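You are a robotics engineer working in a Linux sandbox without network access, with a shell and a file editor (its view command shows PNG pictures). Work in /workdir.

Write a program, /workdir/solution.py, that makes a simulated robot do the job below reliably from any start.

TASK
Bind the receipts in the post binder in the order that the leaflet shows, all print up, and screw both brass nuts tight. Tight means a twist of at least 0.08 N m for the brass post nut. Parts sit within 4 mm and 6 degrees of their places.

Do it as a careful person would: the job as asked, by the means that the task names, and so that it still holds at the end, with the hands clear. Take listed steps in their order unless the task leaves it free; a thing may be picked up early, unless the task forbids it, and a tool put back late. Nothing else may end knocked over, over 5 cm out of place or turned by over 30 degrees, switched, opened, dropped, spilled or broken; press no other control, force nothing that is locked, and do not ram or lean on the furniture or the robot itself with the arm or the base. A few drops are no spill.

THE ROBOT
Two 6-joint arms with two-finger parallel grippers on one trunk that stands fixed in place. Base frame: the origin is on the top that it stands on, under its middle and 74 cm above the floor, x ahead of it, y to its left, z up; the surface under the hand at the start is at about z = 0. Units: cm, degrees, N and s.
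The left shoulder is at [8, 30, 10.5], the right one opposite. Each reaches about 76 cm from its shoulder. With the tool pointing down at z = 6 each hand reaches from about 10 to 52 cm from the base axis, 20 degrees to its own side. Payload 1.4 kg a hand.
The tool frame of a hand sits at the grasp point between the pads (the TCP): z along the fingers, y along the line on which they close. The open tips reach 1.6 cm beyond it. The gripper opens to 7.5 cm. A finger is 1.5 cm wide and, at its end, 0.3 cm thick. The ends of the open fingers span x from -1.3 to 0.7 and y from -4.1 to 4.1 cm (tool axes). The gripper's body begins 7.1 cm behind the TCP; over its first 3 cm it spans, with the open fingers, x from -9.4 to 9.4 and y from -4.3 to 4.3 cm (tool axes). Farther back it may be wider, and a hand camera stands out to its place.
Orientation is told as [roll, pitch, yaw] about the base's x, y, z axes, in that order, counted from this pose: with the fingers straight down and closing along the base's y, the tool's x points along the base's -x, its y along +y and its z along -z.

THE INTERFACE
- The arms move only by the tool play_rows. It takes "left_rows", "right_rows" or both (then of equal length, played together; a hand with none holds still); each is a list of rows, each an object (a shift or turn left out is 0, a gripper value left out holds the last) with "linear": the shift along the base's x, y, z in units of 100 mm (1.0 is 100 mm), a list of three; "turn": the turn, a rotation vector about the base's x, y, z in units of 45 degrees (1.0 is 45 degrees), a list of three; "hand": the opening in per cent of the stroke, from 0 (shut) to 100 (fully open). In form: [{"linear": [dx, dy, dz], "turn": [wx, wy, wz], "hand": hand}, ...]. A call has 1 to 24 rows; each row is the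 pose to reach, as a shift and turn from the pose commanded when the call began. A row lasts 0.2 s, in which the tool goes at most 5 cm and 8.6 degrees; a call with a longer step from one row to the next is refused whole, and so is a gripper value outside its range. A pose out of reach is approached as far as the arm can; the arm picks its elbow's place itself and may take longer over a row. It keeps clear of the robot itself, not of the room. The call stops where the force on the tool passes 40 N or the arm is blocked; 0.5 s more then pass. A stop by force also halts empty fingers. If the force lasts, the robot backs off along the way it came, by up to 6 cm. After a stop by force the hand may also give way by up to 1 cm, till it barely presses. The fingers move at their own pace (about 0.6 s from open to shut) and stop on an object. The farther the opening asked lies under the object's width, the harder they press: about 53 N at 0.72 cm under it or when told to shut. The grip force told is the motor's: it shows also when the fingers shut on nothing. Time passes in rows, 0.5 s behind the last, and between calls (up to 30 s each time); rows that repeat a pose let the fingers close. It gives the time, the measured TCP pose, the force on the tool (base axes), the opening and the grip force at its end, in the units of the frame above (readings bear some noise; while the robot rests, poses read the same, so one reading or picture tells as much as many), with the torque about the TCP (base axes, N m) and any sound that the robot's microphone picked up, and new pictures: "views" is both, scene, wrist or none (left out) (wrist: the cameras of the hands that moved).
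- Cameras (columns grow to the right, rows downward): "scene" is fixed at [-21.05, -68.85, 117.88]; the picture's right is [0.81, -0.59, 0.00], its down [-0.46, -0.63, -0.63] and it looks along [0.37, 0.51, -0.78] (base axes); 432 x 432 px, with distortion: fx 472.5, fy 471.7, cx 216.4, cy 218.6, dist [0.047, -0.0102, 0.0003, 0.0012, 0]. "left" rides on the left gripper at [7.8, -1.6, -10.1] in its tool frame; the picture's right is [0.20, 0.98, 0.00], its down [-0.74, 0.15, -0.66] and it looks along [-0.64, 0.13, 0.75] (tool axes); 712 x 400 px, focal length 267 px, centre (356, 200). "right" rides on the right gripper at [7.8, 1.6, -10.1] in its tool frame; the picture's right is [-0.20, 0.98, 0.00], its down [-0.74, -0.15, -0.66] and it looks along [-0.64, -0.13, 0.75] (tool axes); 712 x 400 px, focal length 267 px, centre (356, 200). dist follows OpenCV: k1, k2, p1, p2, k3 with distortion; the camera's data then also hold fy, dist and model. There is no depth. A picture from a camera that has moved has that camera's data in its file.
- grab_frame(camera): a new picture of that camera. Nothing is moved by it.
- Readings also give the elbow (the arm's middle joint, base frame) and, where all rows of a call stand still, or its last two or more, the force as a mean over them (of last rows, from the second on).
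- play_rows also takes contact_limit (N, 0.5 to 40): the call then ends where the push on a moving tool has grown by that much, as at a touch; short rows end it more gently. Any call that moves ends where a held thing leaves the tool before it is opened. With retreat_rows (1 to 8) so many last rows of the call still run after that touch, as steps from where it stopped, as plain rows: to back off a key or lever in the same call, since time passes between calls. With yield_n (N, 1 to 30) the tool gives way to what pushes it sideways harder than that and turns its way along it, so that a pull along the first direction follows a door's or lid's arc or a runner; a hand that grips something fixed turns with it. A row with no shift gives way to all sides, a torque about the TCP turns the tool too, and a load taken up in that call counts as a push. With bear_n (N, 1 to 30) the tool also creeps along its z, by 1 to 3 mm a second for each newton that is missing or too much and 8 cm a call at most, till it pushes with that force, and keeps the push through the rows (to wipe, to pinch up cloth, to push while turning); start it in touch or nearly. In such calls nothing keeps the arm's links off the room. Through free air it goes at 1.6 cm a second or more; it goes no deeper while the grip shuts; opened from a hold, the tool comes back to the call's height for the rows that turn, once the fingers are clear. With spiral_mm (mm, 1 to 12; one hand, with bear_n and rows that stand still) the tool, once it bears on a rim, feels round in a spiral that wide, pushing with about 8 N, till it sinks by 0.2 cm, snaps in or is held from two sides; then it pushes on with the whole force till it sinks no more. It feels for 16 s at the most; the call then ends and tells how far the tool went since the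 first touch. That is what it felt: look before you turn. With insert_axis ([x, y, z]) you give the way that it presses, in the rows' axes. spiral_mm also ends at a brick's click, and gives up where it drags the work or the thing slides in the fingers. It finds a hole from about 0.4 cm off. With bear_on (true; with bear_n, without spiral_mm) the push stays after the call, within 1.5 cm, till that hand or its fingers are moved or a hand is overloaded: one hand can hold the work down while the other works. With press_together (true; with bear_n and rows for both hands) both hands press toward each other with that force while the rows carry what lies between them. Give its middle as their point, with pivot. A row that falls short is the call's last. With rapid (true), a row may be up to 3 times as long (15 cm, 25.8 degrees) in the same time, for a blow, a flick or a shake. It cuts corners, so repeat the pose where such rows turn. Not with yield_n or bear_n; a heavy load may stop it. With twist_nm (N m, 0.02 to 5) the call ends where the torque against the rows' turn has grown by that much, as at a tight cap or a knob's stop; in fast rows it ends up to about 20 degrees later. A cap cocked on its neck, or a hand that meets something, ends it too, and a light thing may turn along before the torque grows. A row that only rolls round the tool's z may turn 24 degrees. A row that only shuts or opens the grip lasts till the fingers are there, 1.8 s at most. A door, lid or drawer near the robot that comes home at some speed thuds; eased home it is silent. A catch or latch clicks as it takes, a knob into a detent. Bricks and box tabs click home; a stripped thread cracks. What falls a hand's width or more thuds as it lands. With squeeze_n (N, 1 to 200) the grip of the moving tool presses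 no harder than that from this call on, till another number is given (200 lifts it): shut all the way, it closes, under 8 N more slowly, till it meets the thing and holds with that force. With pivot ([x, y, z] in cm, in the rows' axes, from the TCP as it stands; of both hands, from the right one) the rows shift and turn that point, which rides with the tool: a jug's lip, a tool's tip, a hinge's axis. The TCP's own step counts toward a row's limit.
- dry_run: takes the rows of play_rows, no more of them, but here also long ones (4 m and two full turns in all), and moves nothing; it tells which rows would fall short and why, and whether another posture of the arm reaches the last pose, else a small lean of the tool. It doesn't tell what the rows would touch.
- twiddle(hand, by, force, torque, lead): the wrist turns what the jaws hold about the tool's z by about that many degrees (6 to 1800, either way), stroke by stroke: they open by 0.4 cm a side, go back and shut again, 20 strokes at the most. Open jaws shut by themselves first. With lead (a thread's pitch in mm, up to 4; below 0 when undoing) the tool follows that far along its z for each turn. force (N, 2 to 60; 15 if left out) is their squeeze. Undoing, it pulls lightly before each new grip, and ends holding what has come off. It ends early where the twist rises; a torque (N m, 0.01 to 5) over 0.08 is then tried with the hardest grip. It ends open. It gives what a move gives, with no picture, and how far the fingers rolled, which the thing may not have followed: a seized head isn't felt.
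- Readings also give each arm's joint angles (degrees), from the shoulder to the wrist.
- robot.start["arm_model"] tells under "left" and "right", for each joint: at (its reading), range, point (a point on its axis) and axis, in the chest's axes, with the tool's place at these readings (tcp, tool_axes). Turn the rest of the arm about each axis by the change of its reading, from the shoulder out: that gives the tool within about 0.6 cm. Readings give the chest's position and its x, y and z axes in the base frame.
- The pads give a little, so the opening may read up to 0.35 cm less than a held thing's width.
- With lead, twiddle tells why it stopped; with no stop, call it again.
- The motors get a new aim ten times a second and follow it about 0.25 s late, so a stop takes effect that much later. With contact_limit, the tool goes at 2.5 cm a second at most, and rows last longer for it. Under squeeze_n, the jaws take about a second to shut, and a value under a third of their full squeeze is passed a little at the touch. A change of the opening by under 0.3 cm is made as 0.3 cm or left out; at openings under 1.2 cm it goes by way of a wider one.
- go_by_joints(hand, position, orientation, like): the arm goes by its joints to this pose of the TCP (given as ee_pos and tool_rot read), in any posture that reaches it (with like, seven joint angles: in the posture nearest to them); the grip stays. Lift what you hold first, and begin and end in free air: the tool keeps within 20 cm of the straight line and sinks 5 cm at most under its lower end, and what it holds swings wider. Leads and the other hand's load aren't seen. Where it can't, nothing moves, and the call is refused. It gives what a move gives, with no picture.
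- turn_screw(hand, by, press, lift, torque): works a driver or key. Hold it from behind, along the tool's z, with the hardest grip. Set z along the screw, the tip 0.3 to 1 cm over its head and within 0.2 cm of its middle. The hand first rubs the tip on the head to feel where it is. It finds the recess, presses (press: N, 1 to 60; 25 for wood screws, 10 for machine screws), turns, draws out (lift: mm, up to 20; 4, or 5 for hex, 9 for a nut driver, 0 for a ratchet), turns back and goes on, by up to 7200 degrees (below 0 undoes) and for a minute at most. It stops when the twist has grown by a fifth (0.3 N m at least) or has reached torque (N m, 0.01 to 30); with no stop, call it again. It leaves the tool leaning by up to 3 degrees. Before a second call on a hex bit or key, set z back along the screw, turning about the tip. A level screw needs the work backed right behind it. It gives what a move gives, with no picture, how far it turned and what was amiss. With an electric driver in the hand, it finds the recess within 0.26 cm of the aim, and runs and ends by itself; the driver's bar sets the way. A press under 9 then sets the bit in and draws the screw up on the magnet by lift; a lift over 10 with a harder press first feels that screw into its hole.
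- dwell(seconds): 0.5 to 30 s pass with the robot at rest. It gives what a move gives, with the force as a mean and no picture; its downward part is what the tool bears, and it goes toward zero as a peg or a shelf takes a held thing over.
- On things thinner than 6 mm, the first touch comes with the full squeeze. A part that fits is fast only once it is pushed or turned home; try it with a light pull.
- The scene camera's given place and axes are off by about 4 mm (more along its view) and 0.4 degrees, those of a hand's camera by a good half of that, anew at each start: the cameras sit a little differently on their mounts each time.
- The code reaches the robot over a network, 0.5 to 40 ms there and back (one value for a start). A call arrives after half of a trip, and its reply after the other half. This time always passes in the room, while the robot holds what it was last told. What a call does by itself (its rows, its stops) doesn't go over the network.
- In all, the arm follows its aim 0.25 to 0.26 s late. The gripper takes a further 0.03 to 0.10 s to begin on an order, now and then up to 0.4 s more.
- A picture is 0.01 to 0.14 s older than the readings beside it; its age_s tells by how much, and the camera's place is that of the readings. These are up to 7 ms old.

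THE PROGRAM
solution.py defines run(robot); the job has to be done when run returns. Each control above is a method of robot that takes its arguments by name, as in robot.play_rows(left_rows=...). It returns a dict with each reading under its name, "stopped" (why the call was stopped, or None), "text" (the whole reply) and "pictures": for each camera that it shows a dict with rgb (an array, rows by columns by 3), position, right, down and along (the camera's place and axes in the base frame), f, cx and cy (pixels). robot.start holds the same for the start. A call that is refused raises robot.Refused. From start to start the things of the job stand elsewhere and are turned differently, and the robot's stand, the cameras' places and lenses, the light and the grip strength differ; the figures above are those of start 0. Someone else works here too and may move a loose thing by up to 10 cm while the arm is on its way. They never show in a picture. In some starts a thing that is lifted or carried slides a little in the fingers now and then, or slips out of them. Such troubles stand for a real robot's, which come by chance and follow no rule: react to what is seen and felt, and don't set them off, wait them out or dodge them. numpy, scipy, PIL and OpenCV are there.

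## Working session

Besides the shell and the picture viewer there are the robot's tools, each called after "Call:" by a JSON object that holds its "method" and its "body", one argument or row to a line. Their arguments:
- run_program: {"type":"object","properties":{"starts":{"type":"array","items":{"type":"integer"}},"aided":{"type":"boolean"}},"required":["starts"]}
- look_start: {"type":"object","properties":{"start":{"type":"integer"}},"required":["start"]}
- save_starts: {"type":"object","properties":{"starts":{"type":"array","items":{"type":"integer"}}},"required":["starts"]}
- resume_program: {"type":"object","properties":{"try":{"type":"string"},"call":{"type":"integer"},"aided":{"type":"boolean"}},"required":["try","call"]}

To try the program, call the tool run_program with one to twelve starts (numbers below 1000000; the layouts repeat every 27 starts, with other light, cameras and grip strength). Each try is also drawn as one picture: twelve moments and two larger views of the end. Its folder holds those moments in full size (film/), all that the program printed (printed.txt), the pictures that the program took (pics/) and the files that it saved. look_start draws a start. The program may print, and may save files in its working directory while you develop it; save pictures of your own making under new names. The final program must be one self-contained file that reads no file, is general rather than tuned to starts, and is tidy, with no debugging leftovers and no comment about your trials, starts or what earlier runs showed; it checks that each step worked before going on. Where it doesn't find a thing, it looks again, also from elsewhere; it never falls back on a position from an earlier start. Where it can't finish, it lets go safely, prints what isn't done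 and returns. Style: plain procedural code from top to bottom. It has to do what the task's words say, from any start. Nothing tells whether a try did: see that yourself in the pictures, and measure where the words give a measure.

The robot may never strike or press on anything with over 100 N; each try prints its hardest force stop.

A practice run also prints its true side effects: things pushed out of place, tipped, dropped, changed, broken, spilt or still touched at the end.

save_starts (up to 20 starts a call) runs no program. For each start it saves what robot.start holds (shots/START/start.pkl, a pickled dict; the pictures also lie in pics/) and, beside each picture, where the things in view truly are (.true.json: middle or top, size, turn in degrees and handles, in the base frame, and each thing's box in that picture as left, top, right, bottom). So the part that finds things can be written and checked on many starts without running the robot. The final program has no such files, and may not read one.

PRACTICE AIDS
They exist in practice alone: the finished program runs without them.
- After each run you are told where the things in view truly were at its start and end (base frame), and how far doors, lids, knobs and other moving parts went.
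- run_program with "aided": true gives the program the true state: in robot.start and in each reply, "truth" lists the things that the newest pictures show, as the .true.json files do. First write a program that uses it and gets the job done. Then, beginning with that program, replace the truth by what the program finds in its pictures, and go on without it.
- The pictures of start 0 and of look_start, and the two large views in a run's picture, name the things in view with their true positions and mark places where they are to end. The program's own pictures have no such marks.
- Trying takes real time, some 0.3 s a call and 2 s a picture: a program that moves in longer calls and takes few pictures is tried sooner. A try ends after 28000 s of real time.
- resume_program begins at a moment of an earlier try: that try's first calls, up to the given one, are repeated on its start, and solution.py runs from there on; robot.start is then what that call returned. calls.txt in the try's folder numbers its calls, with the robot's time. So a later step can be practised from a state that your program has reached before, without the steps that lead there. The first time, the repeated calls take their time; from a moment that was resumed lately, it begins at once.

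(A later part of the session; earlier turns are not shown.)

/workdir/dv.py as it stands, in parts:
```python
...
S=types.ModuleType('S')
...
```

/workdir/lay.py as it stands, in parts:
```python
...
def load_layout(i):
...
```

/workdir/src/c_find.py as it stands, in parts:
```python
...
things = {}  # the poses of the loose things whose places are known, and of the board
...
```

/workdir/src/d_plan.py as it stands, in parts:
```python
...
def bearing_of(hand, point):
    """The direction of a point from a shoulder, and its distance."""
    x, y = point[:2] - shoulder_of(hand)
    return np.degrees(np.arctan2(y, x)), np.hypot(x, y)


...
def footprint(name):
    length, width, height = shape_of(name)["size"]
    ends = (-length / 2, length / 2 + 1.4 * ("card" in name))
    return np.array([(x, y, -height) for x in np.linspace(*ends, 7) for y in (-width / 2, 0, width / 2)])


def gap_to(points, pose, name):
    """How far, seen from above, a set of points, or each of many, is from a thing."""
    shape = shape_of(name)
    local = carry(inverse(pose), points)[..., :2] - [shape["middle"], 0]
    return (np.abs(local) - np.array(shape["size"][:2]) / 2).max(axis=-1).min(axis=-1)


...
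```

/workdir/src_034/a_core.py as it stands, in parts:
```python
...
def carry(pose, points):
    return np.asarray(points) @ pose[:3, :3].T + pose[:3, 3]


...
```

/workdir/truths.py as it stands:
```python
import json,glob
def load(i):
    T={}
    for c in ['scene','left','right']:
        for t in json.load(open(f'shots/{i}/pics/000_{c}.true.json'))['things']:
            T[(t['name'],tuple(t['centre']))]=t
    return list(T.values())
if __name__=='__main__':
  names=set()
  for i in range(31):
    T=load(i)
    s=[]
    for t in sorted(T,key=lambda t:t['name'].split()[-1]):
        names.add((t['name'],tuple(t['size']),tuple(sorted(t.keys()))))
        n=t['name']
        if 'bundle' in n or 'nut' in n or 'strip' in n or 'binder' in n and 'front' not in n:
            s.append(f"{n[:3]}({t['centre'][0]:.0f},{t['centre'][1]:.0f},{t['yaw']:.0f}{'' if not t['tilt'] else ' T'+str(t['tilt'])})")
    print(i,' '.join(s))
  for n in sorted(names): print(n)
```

```bash
cd /workdir && sed -n 420,645p src/e_task.py
```

```text
def lower(hand, seat):
    """Carries the held thing down the posts, lets go and rises again."""
    arm = arms[hand]
    name, depth = arm["holds"], fingertip_depth(hand)
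    tool = arm["binder"] @ seat @ shift(z=depth + 0.2 if depth > 0 else -0.1) @ inverse(arm["grasped"])
    depth_of_posts = -carry(inverse(tool) @ arm["binder"], POSTS + [0, 0, POST_TOP - BOARD_TOP])[:, 2].min()
    if name not in NUTS:
        slide(hand, shift(z=max(depth_of_posts - 6.5, 0)) @ tool, step=0.8)
    note("lowered", name, tool)
    set_fingers(hand, opening_for(name))
    arm["holds"] = None
    lose(name, arm["binder"])
    slide(hand, over(hand, tool, rise_to_tips(name) + HOVER + 0.8))


def press_down(hand, name):
    """Pushes a thing that may have stuck on the posts down to its seat, with the shut fingers between them."""
    grip = grip_on(name, 90, 0) @ shift(z=-shape_of(name)["depth"])
    poses = arms[hand]["binder"] @ shift(0, 1.7, seat_of(name)[2, 3]) @ np.array([turn(), turn(z=180)])
    tool = max(poses @ grip, key=lambda pose: leeway(joints_for(hand, pose)))
    above = over(hand, tool, rise_to_tips(name) + 1.5)
    travel(hand, above, opening=0)
    slide(hand, over(hand, tool, 0), step=0.6)
    dip(hand, 2.3)
    note("pressed down", name, hand, tool)
    slide(hand, above)


def viewpoint_for(name, grip, seat):
    return seat @ shift(z=rise_to_tips(name) + HOVER + 0.8) @ grip


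def is_seated(name, hand, grip, seat):
    """Whether a thing that was let go at the binder is in its place there.  If it is not, it is pushed down once."""
    if measure_binder(hand, viewpoint_for(name, grip, seat), opening_for(name), bound + [name]):
        return True
    if name in NUTS or room.pop("let go", None) != name:
        return False
    press_down(hand, name)
    return is_seated(name, hand, grip, seat)


def bind(name):
    """Takes a thing one step towards its place on the posts."""
    seek("board")
    grips = grips_for_binder(name)
    if not grips:
        raise Trouble("the binder is out of reach")
    if name not in things and name in room["moved"] and np.linalg.norm(likely_place(name) - things["board"][:2, 3]) < 7:
        room["trying"] = (name, *grips[0][1:3])
        if is_seated(name, *grips[0][1:]):
            bound.append(name)
            return
    seek(name)
    cost, hand, grip, seat = plan_binding(name, grips)
    plan = plan_relay(name, grips) if cost > grips[0][0] + RELAY + 9 else (np.inf,)
    if plan[0] < cost:
        relay(name, *plan[1:])
    elif cost == np.inf:
        draw_in(name)
    else:
        note("plan", name, hand, grip, seat)
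        room["trying"] = (name, hand, grip)
        if not measure_binder(hand, viewpoint_for(name, grip, seat), opening_for(name), bound):
            raise Trouble("the binder is not to be seen")
        pick(hand, name, grip)
        thread(hand, seat)
        lower(hand, seat)
        room["let go"] = name
        binder = see_binder(look(hand), arms[hand]["binder"], bound + [name])
        if binder is not None:
            keep_station(hand, binder)
            bound.append(name)


# ---------------------------------------------------------------- the nuts

PITCH = 0.08
# The squeeze in N and the twist in N m with which a nut is run down, and with which it is tightened.
# The second twist is well above what counts as tight, and less than it takes to turn the binder.
RUNNING, TIGHTENING = (20, 0.08), (27, 0.12)
THREAD_TURNS = 4.5  # a nut that resists sooner than this is not at its seat


def plan_strokes(name):
    """The hand and the grip that turn a nut furthest at a stroke, and the nut's yaws through that stroke."""
    yaws, plans = np.arange(360, -360, -6), []
    for hand, lean in itertools.product(SIDE, (0, 16, 32)):
        centre, grip = (arms[hand].get("binder", things["board"]) @ seat_of(name))[:3, 3], grip_on(name, 0, lean)
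        costs = strain(hand, name, np.array([lying(*centre, yaw) for yaw in yaws]), grip, lifts=(-0.5, 2), at_binder=True, least=4)
        for run in np.split(np.arange(len(yaws)), np.flatnonzero(np.isinf(costs))):
            if len(run) > 5:
                plans.append((costs[run[1:]].mean() - len(run) + lean + setbacks(name, hand, grip) / 3, hand, grip, yaws[run[1:]]))
    if not plans:
        raise Trouble("it is out of reach")
    return min(plans, key=lambda plan: plan[0])[1:]


def centre_on_nut(hand, grip, centre, yaw):
    """Brings the open fingers round a nut on its post, by looking at it.  Gives the middle of its top."""
    approach(hand, reach(hand, lying(*centre, yaw) @ grip), learn=0.4)
    found = fit(look(hand), SHAPES["nut"], shift(*centre), [0.4, 0.4, 0.3, 1, 1, 0.1], (8, 5))
    note("top", "first nut", found, shift(*centre))
    if found["agree"] < 0.5:
        raise Trouble("it is not to be seen on its post")
    tool = lying(*found["pose"][:3, 3], yaw) @ grip
    for _ in range(3):
        if np.abs(tool_pose(hand) - tool)[:3, 3].max() > 0.2:
            approach(hand, reach(hand, tool), learn=0.4)
    return found["pose"][:3, 3]


def tighten(name):
    """Screws a nut down stroke by stroke, until it has several times stood firm against short and slow strokes."""
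    hand, grip, yaws = plan_strokes(name)
    arm, room["trying"] = arms[hand], (name, hand, grip)
    seat = seat_of(name) @ turn(z=np.median(yaws) - yaw_of(things["board"]))
    if not measure_binder(hand, viewpoint_for(name, grip, seat), opening_for(name), bound):
        if measure_binder(hand, viewpoint_for(name, grip, seat), opening_for(name), bound[:-1]):
            bound.pop()
        raise Trouble("it is not to be seen on its post")
    centre = (arm["binder"] @ seat_of(name))[:3, 3]
    travel(hand, lying(*centre, yaws[0]) @ shift(z=2) @ grip, 5.0)
    stops, resisted = 0, False
    for _ in range(3000 // (6 * len(yaws)) + 18):
        squeeze, twist = TIGHTENING if resisted else RUNNING
        centre = centre_on_nut(hand, grip, centre, yaws[0])
        set_fingers(hand, 0, squeeze)
        if not has_hold(hand, name):
            raise Trouble("the fingers missed it")
        turned = -np.arange(2.5, 31, 2.5) if resisted else yaws[1:] - yaws[0]
        stroke = [reach(hand, lying(*centre, yaws[0] + angle) @ shift(z=PITCH * angle / 360) @ grip) for angle in turned]
        follow(hand, stroke, twist_nm=twist)
        reached = np.abs(np.array(stroke) - arm["q"]).sum(axis=1).argmin()
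        room["turns"][name] -= turned[reached] / 360
        stops = stops + 1 if "torque" in arm["stopped by"] else stops if resisted else 0
        resisted = "torque" in arm["stopped by"]
        note("stroke", name, hand, stops, centre, stroke)
        set_fingers(hand, 5.0)
        if stops >= (4 if room["turns"][name] > THREAD_TURNS else 8):
            tight.append(name)
            return slide(hand, over(hand, tool_pose(hand), 3.5))
        follow(hand, [reach(hand, lying(*centre, yaws[0] + angle) @ shift(z=0.3) @ grip) for angle in turned[reached::-1]])
    raise Trouble("it does not get tight")


# ---------------------------------------------------------------- the job

def recover():
    """After trouble: lifts the hands clear, and puts what a hand still holds back where it took it."""
    room["failed"].append(room.pop("trying", (None,) * 3))
    for hand, arm in arms.items():
        name = arm["holds"]
        if name is not None and not has_hold(hand, name):
            lose(name, tool_pose(hand))
            arm["holds"] = name = None
        if name is None and arm["width"] > 0.5:
            set_fingers(hand, min(arm["width"] + 1.7, 7.5))
        if leeway(arm["q"]) < 2:
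            follow(hand, [np.clip(arm["q"], LIMITS[:, 0] + 4, LIMITS[:, 1] - 4)])
        at_posts = not is_clear(carry(tool_pose(hand), gripper()) - [0, 0, 1], floor=-3)
        slide(hand, over(hand, tool_pose(hand), max((12 if at_posts else 7) - tool_pose(hand)[2, 3], 0)))
        if name is not None:
            lay_down(hand, shift(z=0.1) @ arm["took at"])


def prepare(robot):
    start_arms(robot)
    room.update({"moved": set(), "rests": {}, "clutter": [], "lost at": {}, "hints": [], "failed": [], "vain searches": [],
                 "turns": dict.fromkeys(NUTS, 0.0)})
    for hand in SIDE:
        learn_mount(hand, robot.start["pictures"][hand])
        take_stock(make_view(hand, robot.start["pictures"][hand]))


def stand_ready():
    for hand in SIDE:
        slide(hand, leaned(hand, shift(z=3) @ tool_pose(hand)))
        travel(hand, forward(hand, raised(hand, arms[hand]["q"], CRUISE + 1, 19) + arms[hand]["offset"]))


def attempt(step, *arguments):
    """Takes a step.  If it goes wrong, says so and brings the hands back into order."""
    try:
        step(*arguments)
        room.pop("trying", None)
    except (Trouble, room["robot"].Refused) as trouble:
        print(*arguments, "-", trouble)
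        note("TROUBLE", *arguments[:1] or [""], str(trouble))
        for _ in range(3):
            try:
                return recover()
            except (Trouble, room["robot"].Refused) as further:
                print("while clearing up -", further)
                note("TROUBLE", "recover", str(further))


def withdraw():
    """Takes both hands well clear of the binder."""
    for hand in SIDE:
        make_way_for(other_than(hand))


def run(robot):
    prepare(robot)
    attempt(stand_ready)
    attempt(survey, ["board"])
    attempt(survey, missing(), 16)
    for name in STACK + NUTS:
        for _ in range(12):
            if name not in (tight if name in NUTS else bound) and max(map(room["vain searches"].count, ("board", name))) < 3:
                note("checkpoint", name)
                attempt(tighten if name in bound else bind, name)
        if name not in bound:
            break
        for later in 3 * STACK if len(bound) == 2 else ():
            if is_wedged(later):
                attempt(move_out, later)
    attempt(withdraw)
    undone = [name + " is not on the posts" for name in STACK + NUTS if name not in bound]
    undone += [name + " is not tight" for name in NUTS if name in bound and name not in tight]
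    print("Not done: " + "; ".join(undone) if undone else "The receipts are bound and both nuts are tight.")
```

```bash
cd /workdir && cat src/c_find.py; cat dev.py | head -90
```

```text
# ---------------------------------------------------------------- finding things

STACK = [colour + kind for colour in ORDER for kind in (" card", " bundle")] + ["cover", "strip"]
NUTS = ["first nut", "second nut"]
METAL_KINDS = ("nut", "strip")

things = {}  # the poses of the loose things whose places are known, and of the board
bound = []  # the things that are on the posts, from the bottom up
tight = []  # the nuts that are screwed tight


def kind_of(name):
    return name if name in SHAPES else name.split()[-1]


def shape_of(name):
    return SHAPES[kind_of(name)]


def lying_heights(kind):
    """The heights at which a thing's top may be, the likelier first."""
    height = SHAPES[kind]["size"][2]
    return [height] if kind in ("board", "bundle", "nut") else [height + REST_TOP, height]


def turned_round(shape, pose):
    return pose @ shift(x=shape["middle"]) @ turn(z=180) @ shift(x=-shape["middle"])


def marks(view, kind, pose):
    """How plainly the holes or posts that tell a thing's way round show at this pose."""
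    if kind == "board":
        return post_contrast(view, pose)
    return hole_contrast(view, pose, [np.zeros(3)] if kind == "nut" else SHAPES[kind]["holes"])


def looks_right(view, kind, pose, expected):
    """Whether what a fitted outline encloses looks like a thing of this kind, and not like another of that size."""
    shape = SHAPES[kind]
    if kind in METAL_KINDS:
        hue = spot(view, view["hue"], pose, (0, 0, 0), 0.7)
        return kind == "strip" or hue is None or hue[1] < 0.1
    if kind == "board" and bears_label(view, pose) or kind == "bundle" and not expected and len(face_hues(view, shape, pose)) < 2:
        return False
    if shape["colour"] in BLEACHING:
        tab = tab_colour(view, pose)
        if tab or expected:
            return tab in (None, shape["colour"]) and may_show_colour(view, shape, pose)
    return shows_colour(view, shape, pose)


def recognise(view, kind, guess, expected=False):
    """Fits a thing of this kind near a rough pose, or gives None.  Of a thing that is expected there, less need be in view."""
    shape = SHAPES[kind]
    painted = kind not in METAL_KINDS
    if painted and not may_show_colour(view, shape, guess):
        return None
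    spread = {"nut": [1, 1, 0.2, 1, 1, 0.1], "strip": [1, 1, 0.7, 1, 3, 5]}.get(kind, [1, 1, 1, 4, 4, 5])
    found = fit(view, shape, guess, spread)
    other = turned_round(shape, found["pose"])
    if painted and marks(view, kind, other) > max(marks(view, kind, found["pose"]), 0.4):
        found = fit(view, shape, other, spread, (4,))
    plain = marks(view, kind, found["pose"])
    if found["seen"] < (0.45 if expected else 0.6) or plain < (0.25 if expected else 0.4):
        return None
    if found["agree"] < (0.65 if plain > 1 and kind != "board" else 0.78):
        return None
    return found if looks_right(view, kind, found["pose"], expected) else None


def in_work_area(point):
    """Whether a point lies on the part of the table that belongs to this job, in front of the leaflet."""
    if "middle" not in room:
        return 0 < point[0] < LEAFLET_FOOT - 2
    aside = point[1] - room["middle"]
    return 0 < point[0] < (LEAFLET_FOOT if abs(aside) < LEAFLET_HALF - 2 else 72) and RIGHT_END < aside < LEFT_END


def is_taken(pose, name=None):
    """Whether another thing is known to lie at this pose."""
    return any(apart(pose, place) < (2.0 if other in NUTS else 3.0) for other, place in things.items() if other != name)


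def name_for(view, kind, found):
    """Which of the job's things a sighting is, or None."""
    if kind == "bundle":
        colour = band_colour(view, found["pose"])
        return colour + " bundle" if colour in ORDER else None
    if kind == "nut":
        return None if is_taken(found["pose"]) else next((name for name in NUTS if name in missing()), None)
    return kind


def may_be(view, found, name):
    """Whether a bundle's band does not speak against this name."""
    colour = name.split()[0]
    return band_colour(view, found["pose"]) in (None, colour, "pale" if colour in BLEACHING else None)


def lose(name, place):
    things.pop(name, None)
    room["lost at"][name] = place[:2, 3]


def missing():
    return [name for name in ["board"] + STACK + NUTS if name not in things and name not in bound]


def enter(name, pose):
    """Notes a thing's place, and forgets the sightings that this one shows to have been mistaken."""
    if name == "board":
        room["middle"] = pose[1, 3]
        mistaken = [other for other, place in things.items() if not in_work_area(place[:3, 3]) or apart(place, pose) < 4]
    else:
        mistaken = [other for other, place in things.items() if kind_of(other) == "bundle" and name not in NUTS and apart(place, pose) < 3]
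    for other in mistaken:
        del things[other]
        room["rests"].pop(other, None)
    things[name] = pose
    if pose[2, 3] > REST_TOP and name not in room["moved"]:
        room["rests"].setdefault(name, pose)


def take_stock(view):
    """Notes where those things lie that the picture shows and whose places are not known.

    Where one seems to lie, it notes a hint: the kind, the point, the place to look at for it, and how promising that is."""
    middle = view["pose"][:3, 3] + 22 * view["pose"][:3, 2]
    for kind in dict.fromkeys(kind_of(name) for name in missing()):
        top = lying_heights(kind)[0]
        for guess in candidates(view, SHAPES[kind], top, middle, 26, 2 if "card" in kind else 5):
            if not in_work_area(guess[:3, 3]) or "board" in things and apart(guess, things["board"]) < 4:
                continue
            found = recognise(view, kind, guess)
            if found is None:
                if kind not in METAL_KINDS and shows_colour(view, SHAPES[kind], guess):
                    room["hints"].append((kind, guess[:3, 3], guess[:2, 3], 35))
                continue
            name = name_for(view, kind, found)
            if name is None and kind == "bundle":
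                point = found["pose"][:3, 3]
                across = turn(z=bearing_of(nearest_hand(point), point)[0])[:2, 1]
                room["hints"] += [(kind, point, point[:2] + aside * across, 60) for aside in (0, -11, 11)]
            if name not in missing():
                continue
            if kind not in METAL_KINDS and name not in room["moved"]:
                learn_offsets(view, found, top)
            enter(name, levelled(found["pose"], top))


def find_again(view, name, radius):
    """The pose of a thing that the picture shows near where it was last seen, or None."""
    kind, last = kind_of(name), things[name]
    top = last[2, 3]
    for guess in [last] + sorted(candidates(view, SHAPES[kind], top, last[:3, 3], radius), key=lambda pose: apart(pose, last)):
        if kind != "nut" and abs(wrap(yaw_of(guess) - yaw_of(last))) > 90:
            guess = turned_round(SHAPES[kind], guess)
        expected = apart(guess, last) < 3.5
        found = recognise(view, kind, guess, expected)
        if found is not None and kind == "nut":
            return levelled(found["pose"], top)
        if found is None or is_taken(found["pose"], name):
            continue
        if kind == "bundle" and not (may_be(view, found, name) if expected else name_for(view, kind, found) == name):
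            continue
        top = min(lying_heights(kind), key=lambda height: abs(height - found["pose"][2, 3]) - 0.5 * (abs(height - top) < 0.5))
        learn_offsets(view, found, top)
        return levelled(found["pose"], found["pose"][2, 3])
    return None


# ---- DEV
import pickle, time, traceback, json
FIRST = {}
np.set_printoptions(precision=2, suppress=True, linewidth=200)
TRUTH = {}
LOG = []
T0 = time.time()
LIMIT = 5400
class Enough(Exception): pass
class Spy:
    def __init__(s, r):
        s.r = r; s.Refused = r.Refused; s.start = r.start; s.n = 0; s.note(r.start); s.last = r.start
    def note(s, reply):
        for t in reply.get('truth') or []:
            if 'nut' not in t['name']: TRUTH[t['name']] = t
        for t in reply.get('truth') or []:
            key = (t['name'], len([k for k in FIRST if k[0] == t['name'] and np.linalg.norm(np.subtract(FIRST[k]['centre'], t['centre'])) > 1]) if 'nut' in t['name'] else 0)
            if key not in FIRST and not room.get('moved'): FIRST[key] = t; json.dump(list(FIRST.values()), open('layout.json', 'w'))
        if reply.get('truth'):
            TRUTH['nuts'] = [t for t in reply['truth'] if 'nut' in t['name']]
    def __getattr__(s, name):
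        def call(**k):
            if time.time() - T0 > LIMIT: raise Enough()
            reply = getattr(s.r, name)(**k); s.n += 1; s.note(reply)
            if name not in ('grab_frame', 'dry_run'): s.last = reply
            extra = [l for l in reply['text'].split('\n') if not l.startswith(('left_', 'right_', 'chest', 'time_s', 'stops so far')) and 'joints allow' not in l]
            if name not in ('grab_frame', 'dry_run') and (extra or reply['stopped']) and 'torque grew' not in reply['text']: say('   !!', name, reply['stopped'], extra)
            return reply
        return call
OUT = open('notes.txt', 'w')
def say(*a):
    R = room.get('robot'); print('[%d %.0fs]' % (R.n, R.last['time_s']) if R else '', *a, file=OUT, flush=True)
_look = look
def look(hand):
    import sys
    v = _look(hand); a = arms[hand]
    LOG.append(dict(n=room['robot'].n, hand=hand, q=v['q'], offset=a['offset'].copy(), doubt=a['doubt'].copy(), width=a['width'], tag=sys._getframe(1).f_code.co_name, truth=dict(TRUTH),
                    things=dict(things), bound=list(bound), holds=a['holds'], grasped=a.get('grasped'), binder=a.get('binder'), mount=a['mount']))
    if len(LOG) % 10 == 0: pickle.dump(LOG, open('log.pkl', 'wb'))
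    return v
def tname(name):
    return {'board': 'binder back board', 'cover': 'binder front cover', 'strip': 'steel clamp strip'}.get(name, name.replace(' card', ' tab card').replace(' bundle', ' banded receipt bundle'))
def show(name):
    if 'nut' in name: return ' '.join(f"N{t['centre']} y{t['yaw']} t{t['tilt']} z{t['foot_top_z']}" for t in TRUTH.get('nuts', []))
    t = TRUTH.get(tname(name)); return f"T{t['centre'][:2]} y{t['yaw']} t{t['tilt']} z{t['foot_top_z']}" if t else ''
def pp(p): return f"{p[:3,3]} {turn_of(p @ DOWN if p[2,2] < 0 else p)}"
def force(hand):
    r = room['robot'].last; return f"F {r[hand+'_ft_force']} T {r[hand+'_torque']} w {r[hand+'_gripper_width']} g {r[hand+'_grasp_force']}"
def note(tag, name, *a):
    if tag in ('top', 'held'):
        e = inverse(a[1]) @ a[0]['pose']; say(tag, name, 'ag %.2f seen %.2f' % (a[0]['agree'], a[0]['seen']), 'd', pp(e), show(name), show('board') if tag == 'top' and name != 'board' else '')
    elif tag in ('plan', 'relay'):
        g = a[1]; say('==', tag, name, a[0], 'flip' if g[0, 0] > 0 else 'straight', 'lean %.0f' % np.degrees(np.arcsin(g[0, 2] * -np.sign(g[0, 0]))), 'along %.0f' % g[0, 3], pp(a[2]), 'from', pp(things[name]), *a[3:])
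    elif tag == 'dip':
        say(tag, a[0], 'exp', a[1], 'gap %.2f sunk %.2f' % a[2:4], force(a[4]) if name in NUTS + ['strip'] else '')
    elif tag == 'checkpoint': checkpoint()
    elif tag == 'stroke':
        h = a[0]; q = arms[h]['q']; say(tag, a[1], 'turns %.2f' % room['turns'][name], 'z %.2f' % a[2][2], 'at', np.abs(np.array(a[3]) - q).sum(axis=1).argmin() + 1, 'of', len(a[3]), force(h), show('board'))
    elif tag == 'close':
        say(tag, name, None if a[0] is None else pp(inverse(a[1]) @ a[0]), show(name))
    elif tag == 'gripped':
        say(tag, (tool_pose(a[1]) - a[0])[:3, 3], force(a[1]))
    elif tag == 'pressed down': say(tag, (tool_pose(a[0]) - a[1])[:3, 3], force(a[0]))
    elif tag == 'lowered':
        h = [h for h in arms if arms[h]['holds']][0]; say(tag, (tool_pose(h) - a[0])[:3, 3], force(h))
    else: say(tag, name, *[pp(x) if getattr(x, 'shape', 0) == (4, 4) else np.round(x, 2) if not isinstance(x, str) else x for x in a])
def checkpoint():
    pickle.dump((arms, things, bound, tight, {k: v for k, v in room.items() if k != 'robot'}), open('state_%d.pkl' % room['robot'].n, 'wb'))
def restore(robot, run, n):
    start_arms(Spy(robot)); room['robot'].n = n
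    a, t, b, ti, r = pickle.load(open(f'/workdir/runs/{run}/state_{n}.pkl', 'rb')); arms.update(a); things.update(t); bound[:] = b; tight[:] = ti; room.update({'vain searches': [], 'turns': dict.fromkeys(NUTS, 0.0)}); room.update(r)
```

```bash
cd /workdir && cat t8.py | head -60; cat src/d_plan.py | sed -n 1,345p
```

```text
from lay import *
def desc(g): 
    z=g[:3,2];return ('/%d'%round(S.wrap(2*S.yaw_of(g))/2) if abs(S.wrap(2*S.yaw_of(g)))>1 else '')+'%s%d%s'%('F' if g[0,0]>0 else 'n',round(np.degrees(np.arcsin(z[0]*-np.sign(g[0,0])))),'' if abs(g[0,3])<1.6 else '@%.0f'%g[0,3])
ims=[]
for i in [int(x) for x in sys.argv[1:]] or range(27):
    yb=load_layout(i);out=[];t0=time.time();nrel=0
    for n in S.STACK+S.NUTS:
        if n not in S.things: continue
        G=S.grips_for_binder(n);s=''
        for _ in range(3):
            c,h,g,seat=S.plan_binding(n,G)
            p=S.plan_relay(n,G) if c>G[0][0]+S.RELAY+9 else (np.inf,)
            if c<=p[0] and c<np.inf: s+=h[0].upper()+desc(g)+('!' if c>60 else '');break
            if p[0]==np.inf: s+='NONE';break
            s+=p[1][0].upper()+desc(p[2])+('!' if p[0]>90 else '')+'>';S.things[n]=p[3];nrel+=1
        out.append(s);del S.things[n];S.bound.append(n)
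        for m in S.STACK if len(S.bound)==2 else ():
            if S.is_wedged(m):
                p=S.plan_relay(m,S.grips_for_binder(m));out.append('[%s %s %.0f %s]'%(m,p[1][0]+desc(p[2]),p[0],p[3][:2,3]))
                if len(sys.argv)<4: print(m,S.body_gap(p[1],S.things[m]@p[2]),S.binder_gap(S.carry(S.things[m]@p[2],S.gripper())))
                S.things[m]=p[3]
    print(i,round(yb),' '.join(out),'| %d %.0fs'%(nrel,time.time()-t0))


# ---------------------------------------------------------------- ways through the room

BOARD_TOP = SHAPES["board"]["size"][2]
CRUISE = 13.5
# A finger flares towards its root.  Points on its outline: x, its thickness there, and z.
FINGER = [(0.6, 0.2, FINGER_END), (-1, 0.2, FINGER_END), (0.6, 1.3, -2.5), (-3.2, 1.3, -2), (-5.3, 1.7, -4), (-7.4, 2.1, -5.4), (-9.4, 2.3, -6.2)]
PALM = np.array([(x, y, -7.1) for x in (-9.4, -6, -3, 0, 3) for y in (-4.3, -2.1, 0, 2.1, 4.3)]
                + [(x, y, z) for x, z in ((9.4, -8.7), (10.8, -10.4), (6.2, -11.5), (-9.4, -10.5)) for y in (-3.8, 0, 3.8)])
WRIST_MOTOR = np.array([-12.9, 0, -14.1])
PILLARS = [(6, 30, 7.4, 17), (6, -30, 7.4, 17), (0, 0, 6.0, 200)]  # the robot's own shoulders and trunk: x, y, radius, height


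def gripper(opening=7.5):
    """Points on the gripper and between its fingers, in the tool's frame."""
    return np.vstack([PALM, [(x, part * (opening / 2 + thickness), z) for x, thickness, z in FINGER for part in (-1, -0.5, 0, 0.5, 1)]])


def shoulder_of(hand):
    return np.array([6.0, 30 * SIDE[hand]])


def other_than(hand):
    return "left" if hand == "right" else "right"


def bearing_of(hand, point):
    """The direction of a point from a shoulder, and its distance."""
    x, y = point[:2] - shoulder_of(hand)
    return np.degrees(np.arctan2(y, x)), np.hypot(x, y)


def nearest_hand(point):
    return min(SIDE, key=lambda hand: abs(bearing_of(hand, point)[1] - 24))


def stack_height():
    """The height of what is on the posts, above the board."""
    return sum(shape_of(name)["size"][2] for name in bound if name not in NUTS)


def footprint(name):
    length, width, height = shape_of(name)["size"]
    ends = (-length / 2, length / 2 + 1.4 * ("card" in name))
    return np.array([(x, y, -height) for x in np.linspace(*ends, 7) for y in (-width / 2, 0, width / 2)])


def gap_to(points, pose, name):
    """How far, seen from above, a set of points, or each of many, is from a thing."""
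    shape = shape_of(name)
    local = carry(inverse(pose), points)[..., :2] - [shape["middle"], 0]
    return (np.abs(local) - np.array(shape["size"][:2]) / 2).max(axis=-1).min(axis=-1)


def leaflet_gap(points):
    """How far to the side of the leaflets those of a set of points are that reach behind their faces."""
    x, y, z = np.moveaxis(points, -1, 0)
    aside = y - room["middle"] if "middle" in room else 0 * y
    gaps = np.min([np.abs(aside) - LEAFLET_HALF, aside - RIGHT_END + 6, LEFT_END + 8 - aside], axis=0)
    return np.where(x > LEAFLET_FOOT - 0.5 + z / 2, gaps, np.inf).min(axis=-1)


def binder_gap(points):
    """How far to the side of the binder's stack and posts those of a set of points are that do not pass above them."""
    along, across, up = np.moveaxis(carry(inverse(things["board"]), points), -1, 0)
    to_stack = np.where(up < stack_height() + 1, np.maximum(np.abs(along - 0.7) - 7.3, np.abs(across) - 2.8), np.inf)
    to_posts = np.where(up < POST_TOP + 0.3, np.hypot(np.abs(along) - 4, across - 1.7) - 1.7, np.inf)
    return np.minimum(to_stack, to_posts).min(axis=-1)


def is_clear(points, floor=-1.0, margin=0.3):
    """Whether a set of points, or each of many, keeps off the table, the robot itself, the leaflets and the binder."""
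    x, y, z = np.moveaxis(points, -1, 0)
    hit = z < floor
    for middle_x, middle_y, radius, height in PILLARS:
        hit |= (np.hypot(x - middle_x, y - middle_y) < radius) & (z < height)
    return ~hit.any(axis=-1) & (leaflet_gap(points) > margin - 1) & ("board" not in things or binder_gap(points) > margin)


def body_gap(hand, tools):
    """For a tool pose, or for each of many, how much room the gripper and its camera have beside the arm's foot and the trunk."""
    way = carry_each(tools, [(-4.4, 0, -5.2), (10.2, 0, -9.1)]) - [5.8, 30 * SIDE[hand], 0]
    to_foot = (np.linalg.norm(np.maximum(np.abs(way) - [0, 2.1, 8.6], 0), axis=-1) - [13.9, 6.9]).min(axis=-1)
    return np.minimum(to_foot, np.linalg.norm(tools[..., :2, :] @ [-2.9, 0, -7.1, 1], axis=-1) - 10.3)


def leaned(hand, pose):
    """The pose, with the fingers tilted away from the shoulder as far as it takes to reach it; or None."""
    outward = bearing_of(hand, pose[:3, 3])[0]
    for lean in range(0, 42, 2):
        tilted = turn(z=outward) @ turn(y=-lean) @ turn(z=-outward) @ pose
        tilted[:3, 3] = pose[:3, 3]
        if leeway(joints_for(hand, tilted)) > 1.5:
            return tilted
    return None


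def raised(hand, q, height, furthest):
    """Joint readings for the tool at this height above where it is at q, drawn in as far as need be."""
    pose = forward(hand, q + arms[hand]["offset"])
    outward = pose[:2, 3] - shoulder_of(hand)
    radius = np.linalg.norm(outward)
    for inward in np.arange(max(radius - furthest, 0), 45, 2.0):
        higher = leaned(hand, shift(*-outward / radius * inward, max(height - pose[2, 3], 0)) @ pose)
        if higher is not None and np.linalg.norm(turn_of(higher @ inverse(pose))) < 5 + inward:
            return joints_for(hand, higher)
    return q


def travel(hand, pose, opening=None):
    """Takes the tool to a pose in free air, by the lowest way that keeps it and what it holds clear of things."""
    arm = arms[hand]
    first, last = arm["q"], reach(hand, pose)
    points = gripper() if arm["holds"] is None else np.vstack([gripper(), carry(arm["grasped"], footprint(arm["holds"]))])
    up, down = (raised(hand, q, CRUISE, 99) for q in (first, last))
    out, back = (raised(hand, q, CRUISE + 1, 30) for q in (first, last))
    ways = []
    for stops in ([], [down], [up], [up, down], [up, out, back, down]):
        corners = [first, *stops, last]
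        path = [q for a, b in zip(corners, corners[1:]) if np.abs(a - b).max() > 0.01 for q in joint_line(hand, a, b)]
        ways.append((sum(not is_clear(carry(forward(hand, q + arm["offset"]), points), floor=2.8, margin=2.5) for q in path[1:-2]), path))
    if not follow(hand, min(ways, key=lambda way: way[0])[1], opening):
        raise Trouble("a move was stopped")


def facing(hand, bearing, radius, height, lean=0):
    """The pose with the tool at this bearing and distance from the shoulder."""
    return shift(*shoulder_of(hand), height) @ turn(z=bearing) @ shift(x=radius) @ turn(y=-lean) @ DOWN


def make_way_for(hand):
    """Moves the other arm aside."""
    other = other_than(hand)
    beside = SIDE[other] * room.get("middle", 0) + 25
    aside = leaned(other, facing(other, SIDE[other] * np.clip(np.degrees(np.arctan2(beside, 19)), 0, 70), 19, 13))
    if np.linalg.norm((tool_pose(other) - aside)[:3, 3]) > 5:
        travel(other, aside)


def look_at(hand, point, height=1.0):
    """Takes a picture from where a point at this height shows best: just short of the shut fingers, or else beside them."""
    bearing, choices = bearing_of(hand, point)[0], []
    for swing, radius in [(0, radius) for radius in range(16, 56, 2)] + [(-30, 16), (30, 16)]:
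        pose = leaned(hand, facing(hand, bearing + swing, radius, 12.5 + height / 5, -10 * (radius < 18)))
        if pose is not None and ((swing, radius) == (0, 16) or is_clear(carry(shift(x=2) @ pose, gripper(0)), margin=2.5)):
            _, down, along = carry(inverse(pose @ arms[hand]["mount"]), [*point[:2], height])
            miss = abs(np.degrees(np.arctan2(down, along)) + 19)
            choices.append((9 + miss / 5 if swing else miss, pose))
    make_way_for(hand)
    travel(hand, min(choices, key=lambda choice: choice[0])[1], opening=0)
    return look(hand)


def likely_place(name):
    """Where to look first: where a thing was lost, else on its side of the binder."""
    aside = 0 if name in ("board", "strip") else -24 if kind_of(name) in ("bundle", "nut") else 28
    return room["lost at"].get(name, np.array([36, room.get("middle", 0) + aside]))


def shows_place(view, place):
    """Whether a picture shows the table round a place from near by."""
    points = circle(np.array([*place, 1]), 5, 6)[0]
    return np.linalg.norm(view["pose"][:3, 3] - [*place, 1]) < 34 and sample(view["clear"], pixels(view, points)[None]).mean() > 0.8


def survey(wanted, most=30):
    """Looks over the table until it is known where these things are: first at promising places and at those not yet shown.

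    After each search in vain, it looks from other places."""
    visited, views, stagger = [], [], np.array([(0, 0), (6, 6), (-6, -6)])[len(room["vain searches"]) % 3]
    for _ in range(most):
        sought = [name for name in missing() if name in wanted]
        if not sought:
            return
        grid = [np.array([x, room.get("middle", 0) + y]) for x in (16, 30, 45, 58) for y in range(-44, 45, 11)]
        places = [(place, 0) for place in grid if in_work_area(place)]
        places += [(room["lost at"][name], 50) for name in sought if name in room["lost at"]]
        places += [(place, promise) for kind, point, place, promise in room["hints"] if kind in map(kind_of, sought)
                   and all(gap_to(point[None], pose, name) > 0.5 for name, pose in things.items())]
        choices = []
        for place, promise in places:
            if all(np.linalg.norm(place - other) > 4.5 for other in visited):
                far = min(np.linalg.norm(place - likely_place(name)) for name in sought)
                choices.append((0.6 * far + 15 * sum(shows_place(view, place) for view in views) - promise, place))
        if not choices:
            return
        visited.append(min(choices, key=lambda choice: choice[0])[1])
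        room["hints"] = [hint for hint in room["hints"] if np.linalg.norm(hint[2] - visited[-1]) > 4.5]
        views.append(look_at(nearest_hand(visited[-1]), visited[-1] + stagger))
        take_stock(views[-1])


def seek(name):
    survey([name])
    if name not in things:
        room["vain searches"].append(name)
        raise Trouble("the " + name + " is not to be found")


# ---------------------------------------------------------------- choosing a grip

LEANS = (0, 8, 16, 24, 32, 38, 42, -5, -10, -20)
RELAY = 16  # what laying a thing down on its way costs, in the units of strain


def opening_for(name):
    return min(shape_of(name)["size"][1] + 2.4, 7.5)


def grip_on(name, spin, lean, along=0.0):
    """The tool's pose in a thing's frame.  It leans about the line on which the fingers close."""
    depth = shape_of(name)["depth"] - (0 if name in NUTS else 0.75 * abs(np.sin(np.radians(lean))))
    return shift(along, 0, -depth) @ turn(z=spin) @ turn(y=-lean) @ DOWN @ shift(-FINGER_MIDDLE, 0, -FINGER_END)


def spins_for(name):
    """The ways round in which the hand can take a thing, as far as they differ."""
    return (0, 180) if len(shape_of(name)["spins"]) == 1 else (0,)


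def alike(name, poses):
    """For a pose, or for each of many, the poses in which a thing looks the same."""
    return poses[..., None, :, :] @ np.array([turn(z=spin) for spin in shape_of(name)["spins"]])


def strain(hand, name, poses, grip, lifts=(0, 3), at_binder=False, least=3.0):
    """How awkward a thing is to hold with this grip at each of these poses and so far above them; infinite if it can't be."""
    tools, opening = poses @ grip, opening_for(name)
    q, body = joints_for(hand, tools), carry_each(tools, gripper(opening))
    room_left = np.min([leeway(joints_for(hand, shift(z=lift) @ tools)) for lift in lifts], axis=0)
    to_robot, to_leaflet, to_table = body_gap(hand, tools), leaflet_gap(body), body[..., :len(PALM), 2].min(axis=-1)
    towards_trunk = np.maximum(q[..., 0] - 70, 0) * (np.linalg.norm(tools[..., :2, 3] - shoulder_of(hand), axis=-1) > 25)
    cost = 60 / np.clip(room_left, 1, 20) + np.abs(q[..., 5]) / 50 + towards_trunk
    cost += 12 * np.maximum(3.5 - to_robot, 0) + 6 * np.maximum(3.5 - to_leaflet, 0)
    possible = (room_left > least) & (to_robot > 0) & (to_leaflet > -0.7) & (towards_trunk < 9)
    if not at_binder:
        tips = carry_each(tools, [(x, side * (opening / 2 + 0.3), FINGER_END) for x in (-1, 0.6) for side in (-1, 1)])
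        to_others, to_binder = np.min([gap_to(tips, things[other], other) for other in things if other != name], axis=0), binder_gap(body)
        cost += 60 * np.clip(0.6 - to_others, 0, 1) + 8 * np.maximum(3.5 - to_table, 0) + 20 * np.maximum(1.5 - to_binder, 0)
        possible &= to_binder > -0.3
    return np.where(possible, cost, np.inf)


def easiest(hand, name, pose, grip, **options):
    """The least strain of a grip among the poses that are like this one, and that pose."""
    poses = alike(name, pose)
    costs = strain(hand, name, poses, grip, **options)
    return costs.min(), poses[costs.argmin()]


def setbacks(name, hand, grip):
    """What it costs that a grip has failed before."""
    return 12 * sum(failed[:2] == (name, hand) and np.allclose(failed[2], grip) for failed in room["failed"])


def seat_of(name):
    """A thing's pose in the binder's frame when it has gone down the posts; a nut's when it starts on its stud."""
    if name in NUTS:
        return shift(*POSTS[NUTS.index(name)]) @ shift(z=POST_TOP - BOARD_TOP + 0.85)
    return shift(0, 1.7 * (name == "strip"), stack_height() + shape_of(name)["size"][2])


def rise_to_tips(name):
    """How far above its seat a thing is when it touches the tips of the studs."""
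    return POST_TOP - BOARD_TOP + shape_of(name)["size"][2] - seat_of(name)[2, 3]


def grips_for_binder(name):
    """The grips with which a hand can put a thing on the posts: cost, hand, grip and the thing's pose on the binder."""
    choices = []
    for hand in SIDE:
        binder = arms[hand].get("binder", things["board"])
        for spin in spins_for(name):
            for lean in LEANS:
                grip = grip_on(name, spin, lean)
                cost, pose = easiest(hand, name, binder @ seat_of(name), grip, lifts=(0.3, rise_to_tips(name) + 1.6), at_binder=True, least=4)
                if cost < np.inf:
                    choices.append((cost + abs(lean) / 2 + lean ** 2 / 40 + setbacks(name, hand, grip), hand, grip, inverse(binder) @ pose))
    return sorted(choices, key=lambda choice: choice[0])


def grips_for_moving(name):
    """The grips with which a hand can lift a thing from where it lies: cost, hand and grip.  At need, it is taken askew."""
    length, width, _ = shape_of(name)["size"]
    choices = []
    for skews, alongs in ((0,), (0, -0.2, 0.2, -0.37, 0.37)), ((0, -9, 9, -18, 18), (0, -0.3, 0.3, -0.42, 0.42)):
        ways = list(itertools.product(LEANS, np.array([0] if name in NUTS else alongs) * length, skews if width > 5 else [0]))
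        for hand, spin in itertools.product(SIDE, spins_for(name)):
            grips = [(abs(lean) / 3 + 2 * abs(along) + abs(skew) / 2, grip_on(name, spin + skew, lean, along)) for lean, along, skew in ways]
            grips = [(cost + easiest(hand, name, things[name], grip)[0] + setbacks(name, hand, grip), hand, grip) for cost, grip in grips]
            choices += [choice for choice in sorted(grips, key=lambda choice: choice[0])[:4] if choice[0] < np.inf]
        if any(cost < 40 for cost, _, _ in choices):
            break
    return choices


def free_spots(name, near):
    """Poses on the bare table where a thing could be laid down, and for each the cost of its narrowness and its distance from a point."""
    others = [(pose, other) for other, pose in things.items() if other != name] + [(pose, "cover") for pose in room["rests"].values()]
    others += [(shift(*point), NUTS[0]) for point in room["clutter"]]
    yaws = range(0, 360 // len(shape_of(name)["spins"]), 20)
    spots = np.array([shift(x, room["middle"] + y, shape_of(name)["size"][2]) for x in range(12, 51, 2) for y in range(-48, 21, 2)])
    spots = (spots[:, None] @ np.array([turn(z=yaw) for yaw in yaws])).reshape(-1, 4, 4)
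    points = carry_each(spots, footprint(name))
    gap = np.min([gap_to(points, *other) for other in others], axis=0)
    free = is_clear(points) & (gap > 1.4) & (points[..., 0].min(axis=-1) > 9) & (points[..., 0].max(axis=-1) < LEAFLET_FOOT - 2)
    return spots[free], 4 * np.maximum(4.5 - gap[free], 0) + 0.1 * np.linalg.norm(spots[free, :2, 3] - near, axis=1)


def clutter_at(view, name, spot):
    """The points on and round a spot for a thing at which the picture shows something else than the table or that thing."""
    length, width, height = shape_of(name)["size"]
    ahead = length / 2 + 1.4 * ("card" in name)
    points = carry(spot, [(x, y, 0.8 - height) for x in np.arange(-length / 2 - 0.6, ahead + 0.7, 0.4)
                          for y in np.arange(-width / 2 - 0.8, width / 2 + 0.9, 0.4)])
    at = pixels(view, points)[None]
    taken = np.max([sample(likeness(view, colour), at)[0] for colour in [*HUES, "brass"]], axis=0) > 0.75
    return points[taken & (sample(view["clear"], at)[0] > 0.99) & (gap_to(points[:, None], things[name], name) > 2.5)]


def plan_relay(name, binder_grips):
    """The cost, hand, grip and spot with which to move a thing on its way to the binder.  The cost is infinite if there is none."""
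    spots, narrowness = free_spots(name, things[name][:2, 3])

    def holding(hand, grip, least):
        return strain(hand, name, alike(name, spots), grip, least=least)

    onward = narrowness + np.min([cost + holding(hand, grip, 6).min(axis=1) for cost, hand, grip, _ in binder_grips[:5]], axis=0)
    plain = [holding(hand, grip_on(name, spin, lean), 6).min(axis=1) for hand in SIDE for spin in spins_for(name) for lean in (0, 16)]
    again = np.min([costs + (costs + onward).min(initial=np.inf) for costs in plain], axis=0)
    onward = np.minimum(onward, narrowness + again + RELAY)
    best = (np.inf, None, None, None)
    for cost, hand, grip in grips_for_moving(name) if len(spots) else []:
        costs = cost + holding(hand, grip, 4) + onward[:, None] + RELAY
        best = min(best, (costs.min(), hand, grip, alike(name, spots).reshape(-1, 4, 4)[costs.argmin()]), key=lambda plan: plan[0])
    return best


def plan_binding(name, binder_grips):
    """The cost, hand, grip and seat with which to put a thing straight on the posts."""
    plans = [(cost + easiest(hand, name, things[name], grip)[0], hand, grip, seat) for cost, hand, grip, seat in binder_grips]
    return min(plans, key=lambda plan: plan[0])
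```

```bash
cd /workdir && cat > t97.py <<'E'
from lay import *
for i in range(27):
    yb=load_layout(i)
    for n in S.STACK:
        if n in S.things:
            d=min(S.bearing_of(h,S.things[n][:3,3])[1] for h in S.SIDE)
            g=S.gap_to(S.carry(S.things[n],S.footprint(n)),S.things['board'],'board')
            if d<19 and g<8: print(i,round(yb),n,S.things[n][:2,3],'d %.1f gap %.1f'%(d,g))
E
python3 t97.py | head -40
```

```text
2 -13 red bundle [ 24.6 -28.2] d 18.7 gap 5.0
3 7 blue card [20.8  23.51] d 16.2 gap 5.4
4 -13 red bundle [ 16.4 -14.7] d 18.5 gap 6.5
7 17 blue card [20.4  32.56] d 14.6 gap 4.9
8 -13 yellow bundle [ 16.  -13.9] d 19.0 gap 6.3
9 7 blue card [20.8  22.35] d 16.7 gap 3.8
11 37 red bundle [20.3 26.8] d 14.7 gap 1.9
14 -23 red bundle [ 20.2 -18.6] d 18.2 gap 1.8
17 37 green bundle [18.6 39.2] d 15.6 gap 3.6
17 37 red bundle [18.8 30. ] d 12.8 gap 3.5
18 7 blue card [21.5  23.95] d 16.6 gap 6.2
19 -3 blue card [19.48 18.22] d 17.9 gap 6.9
21 -23 red bundle [ 19.2 -29.4] d 13.2 gap 3.0
22 7 blue card [19.09 23.05] d 14.8 gap 3.9
23 -23 red bundle [ 16.3 -21.5] d 13.4 gap 6.0
24 7 blue card [17.41 20.4 ] d 14.9 gap 4.1
25 12 blue card [18.3  24.54] d 13.5 gap 3.1
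```

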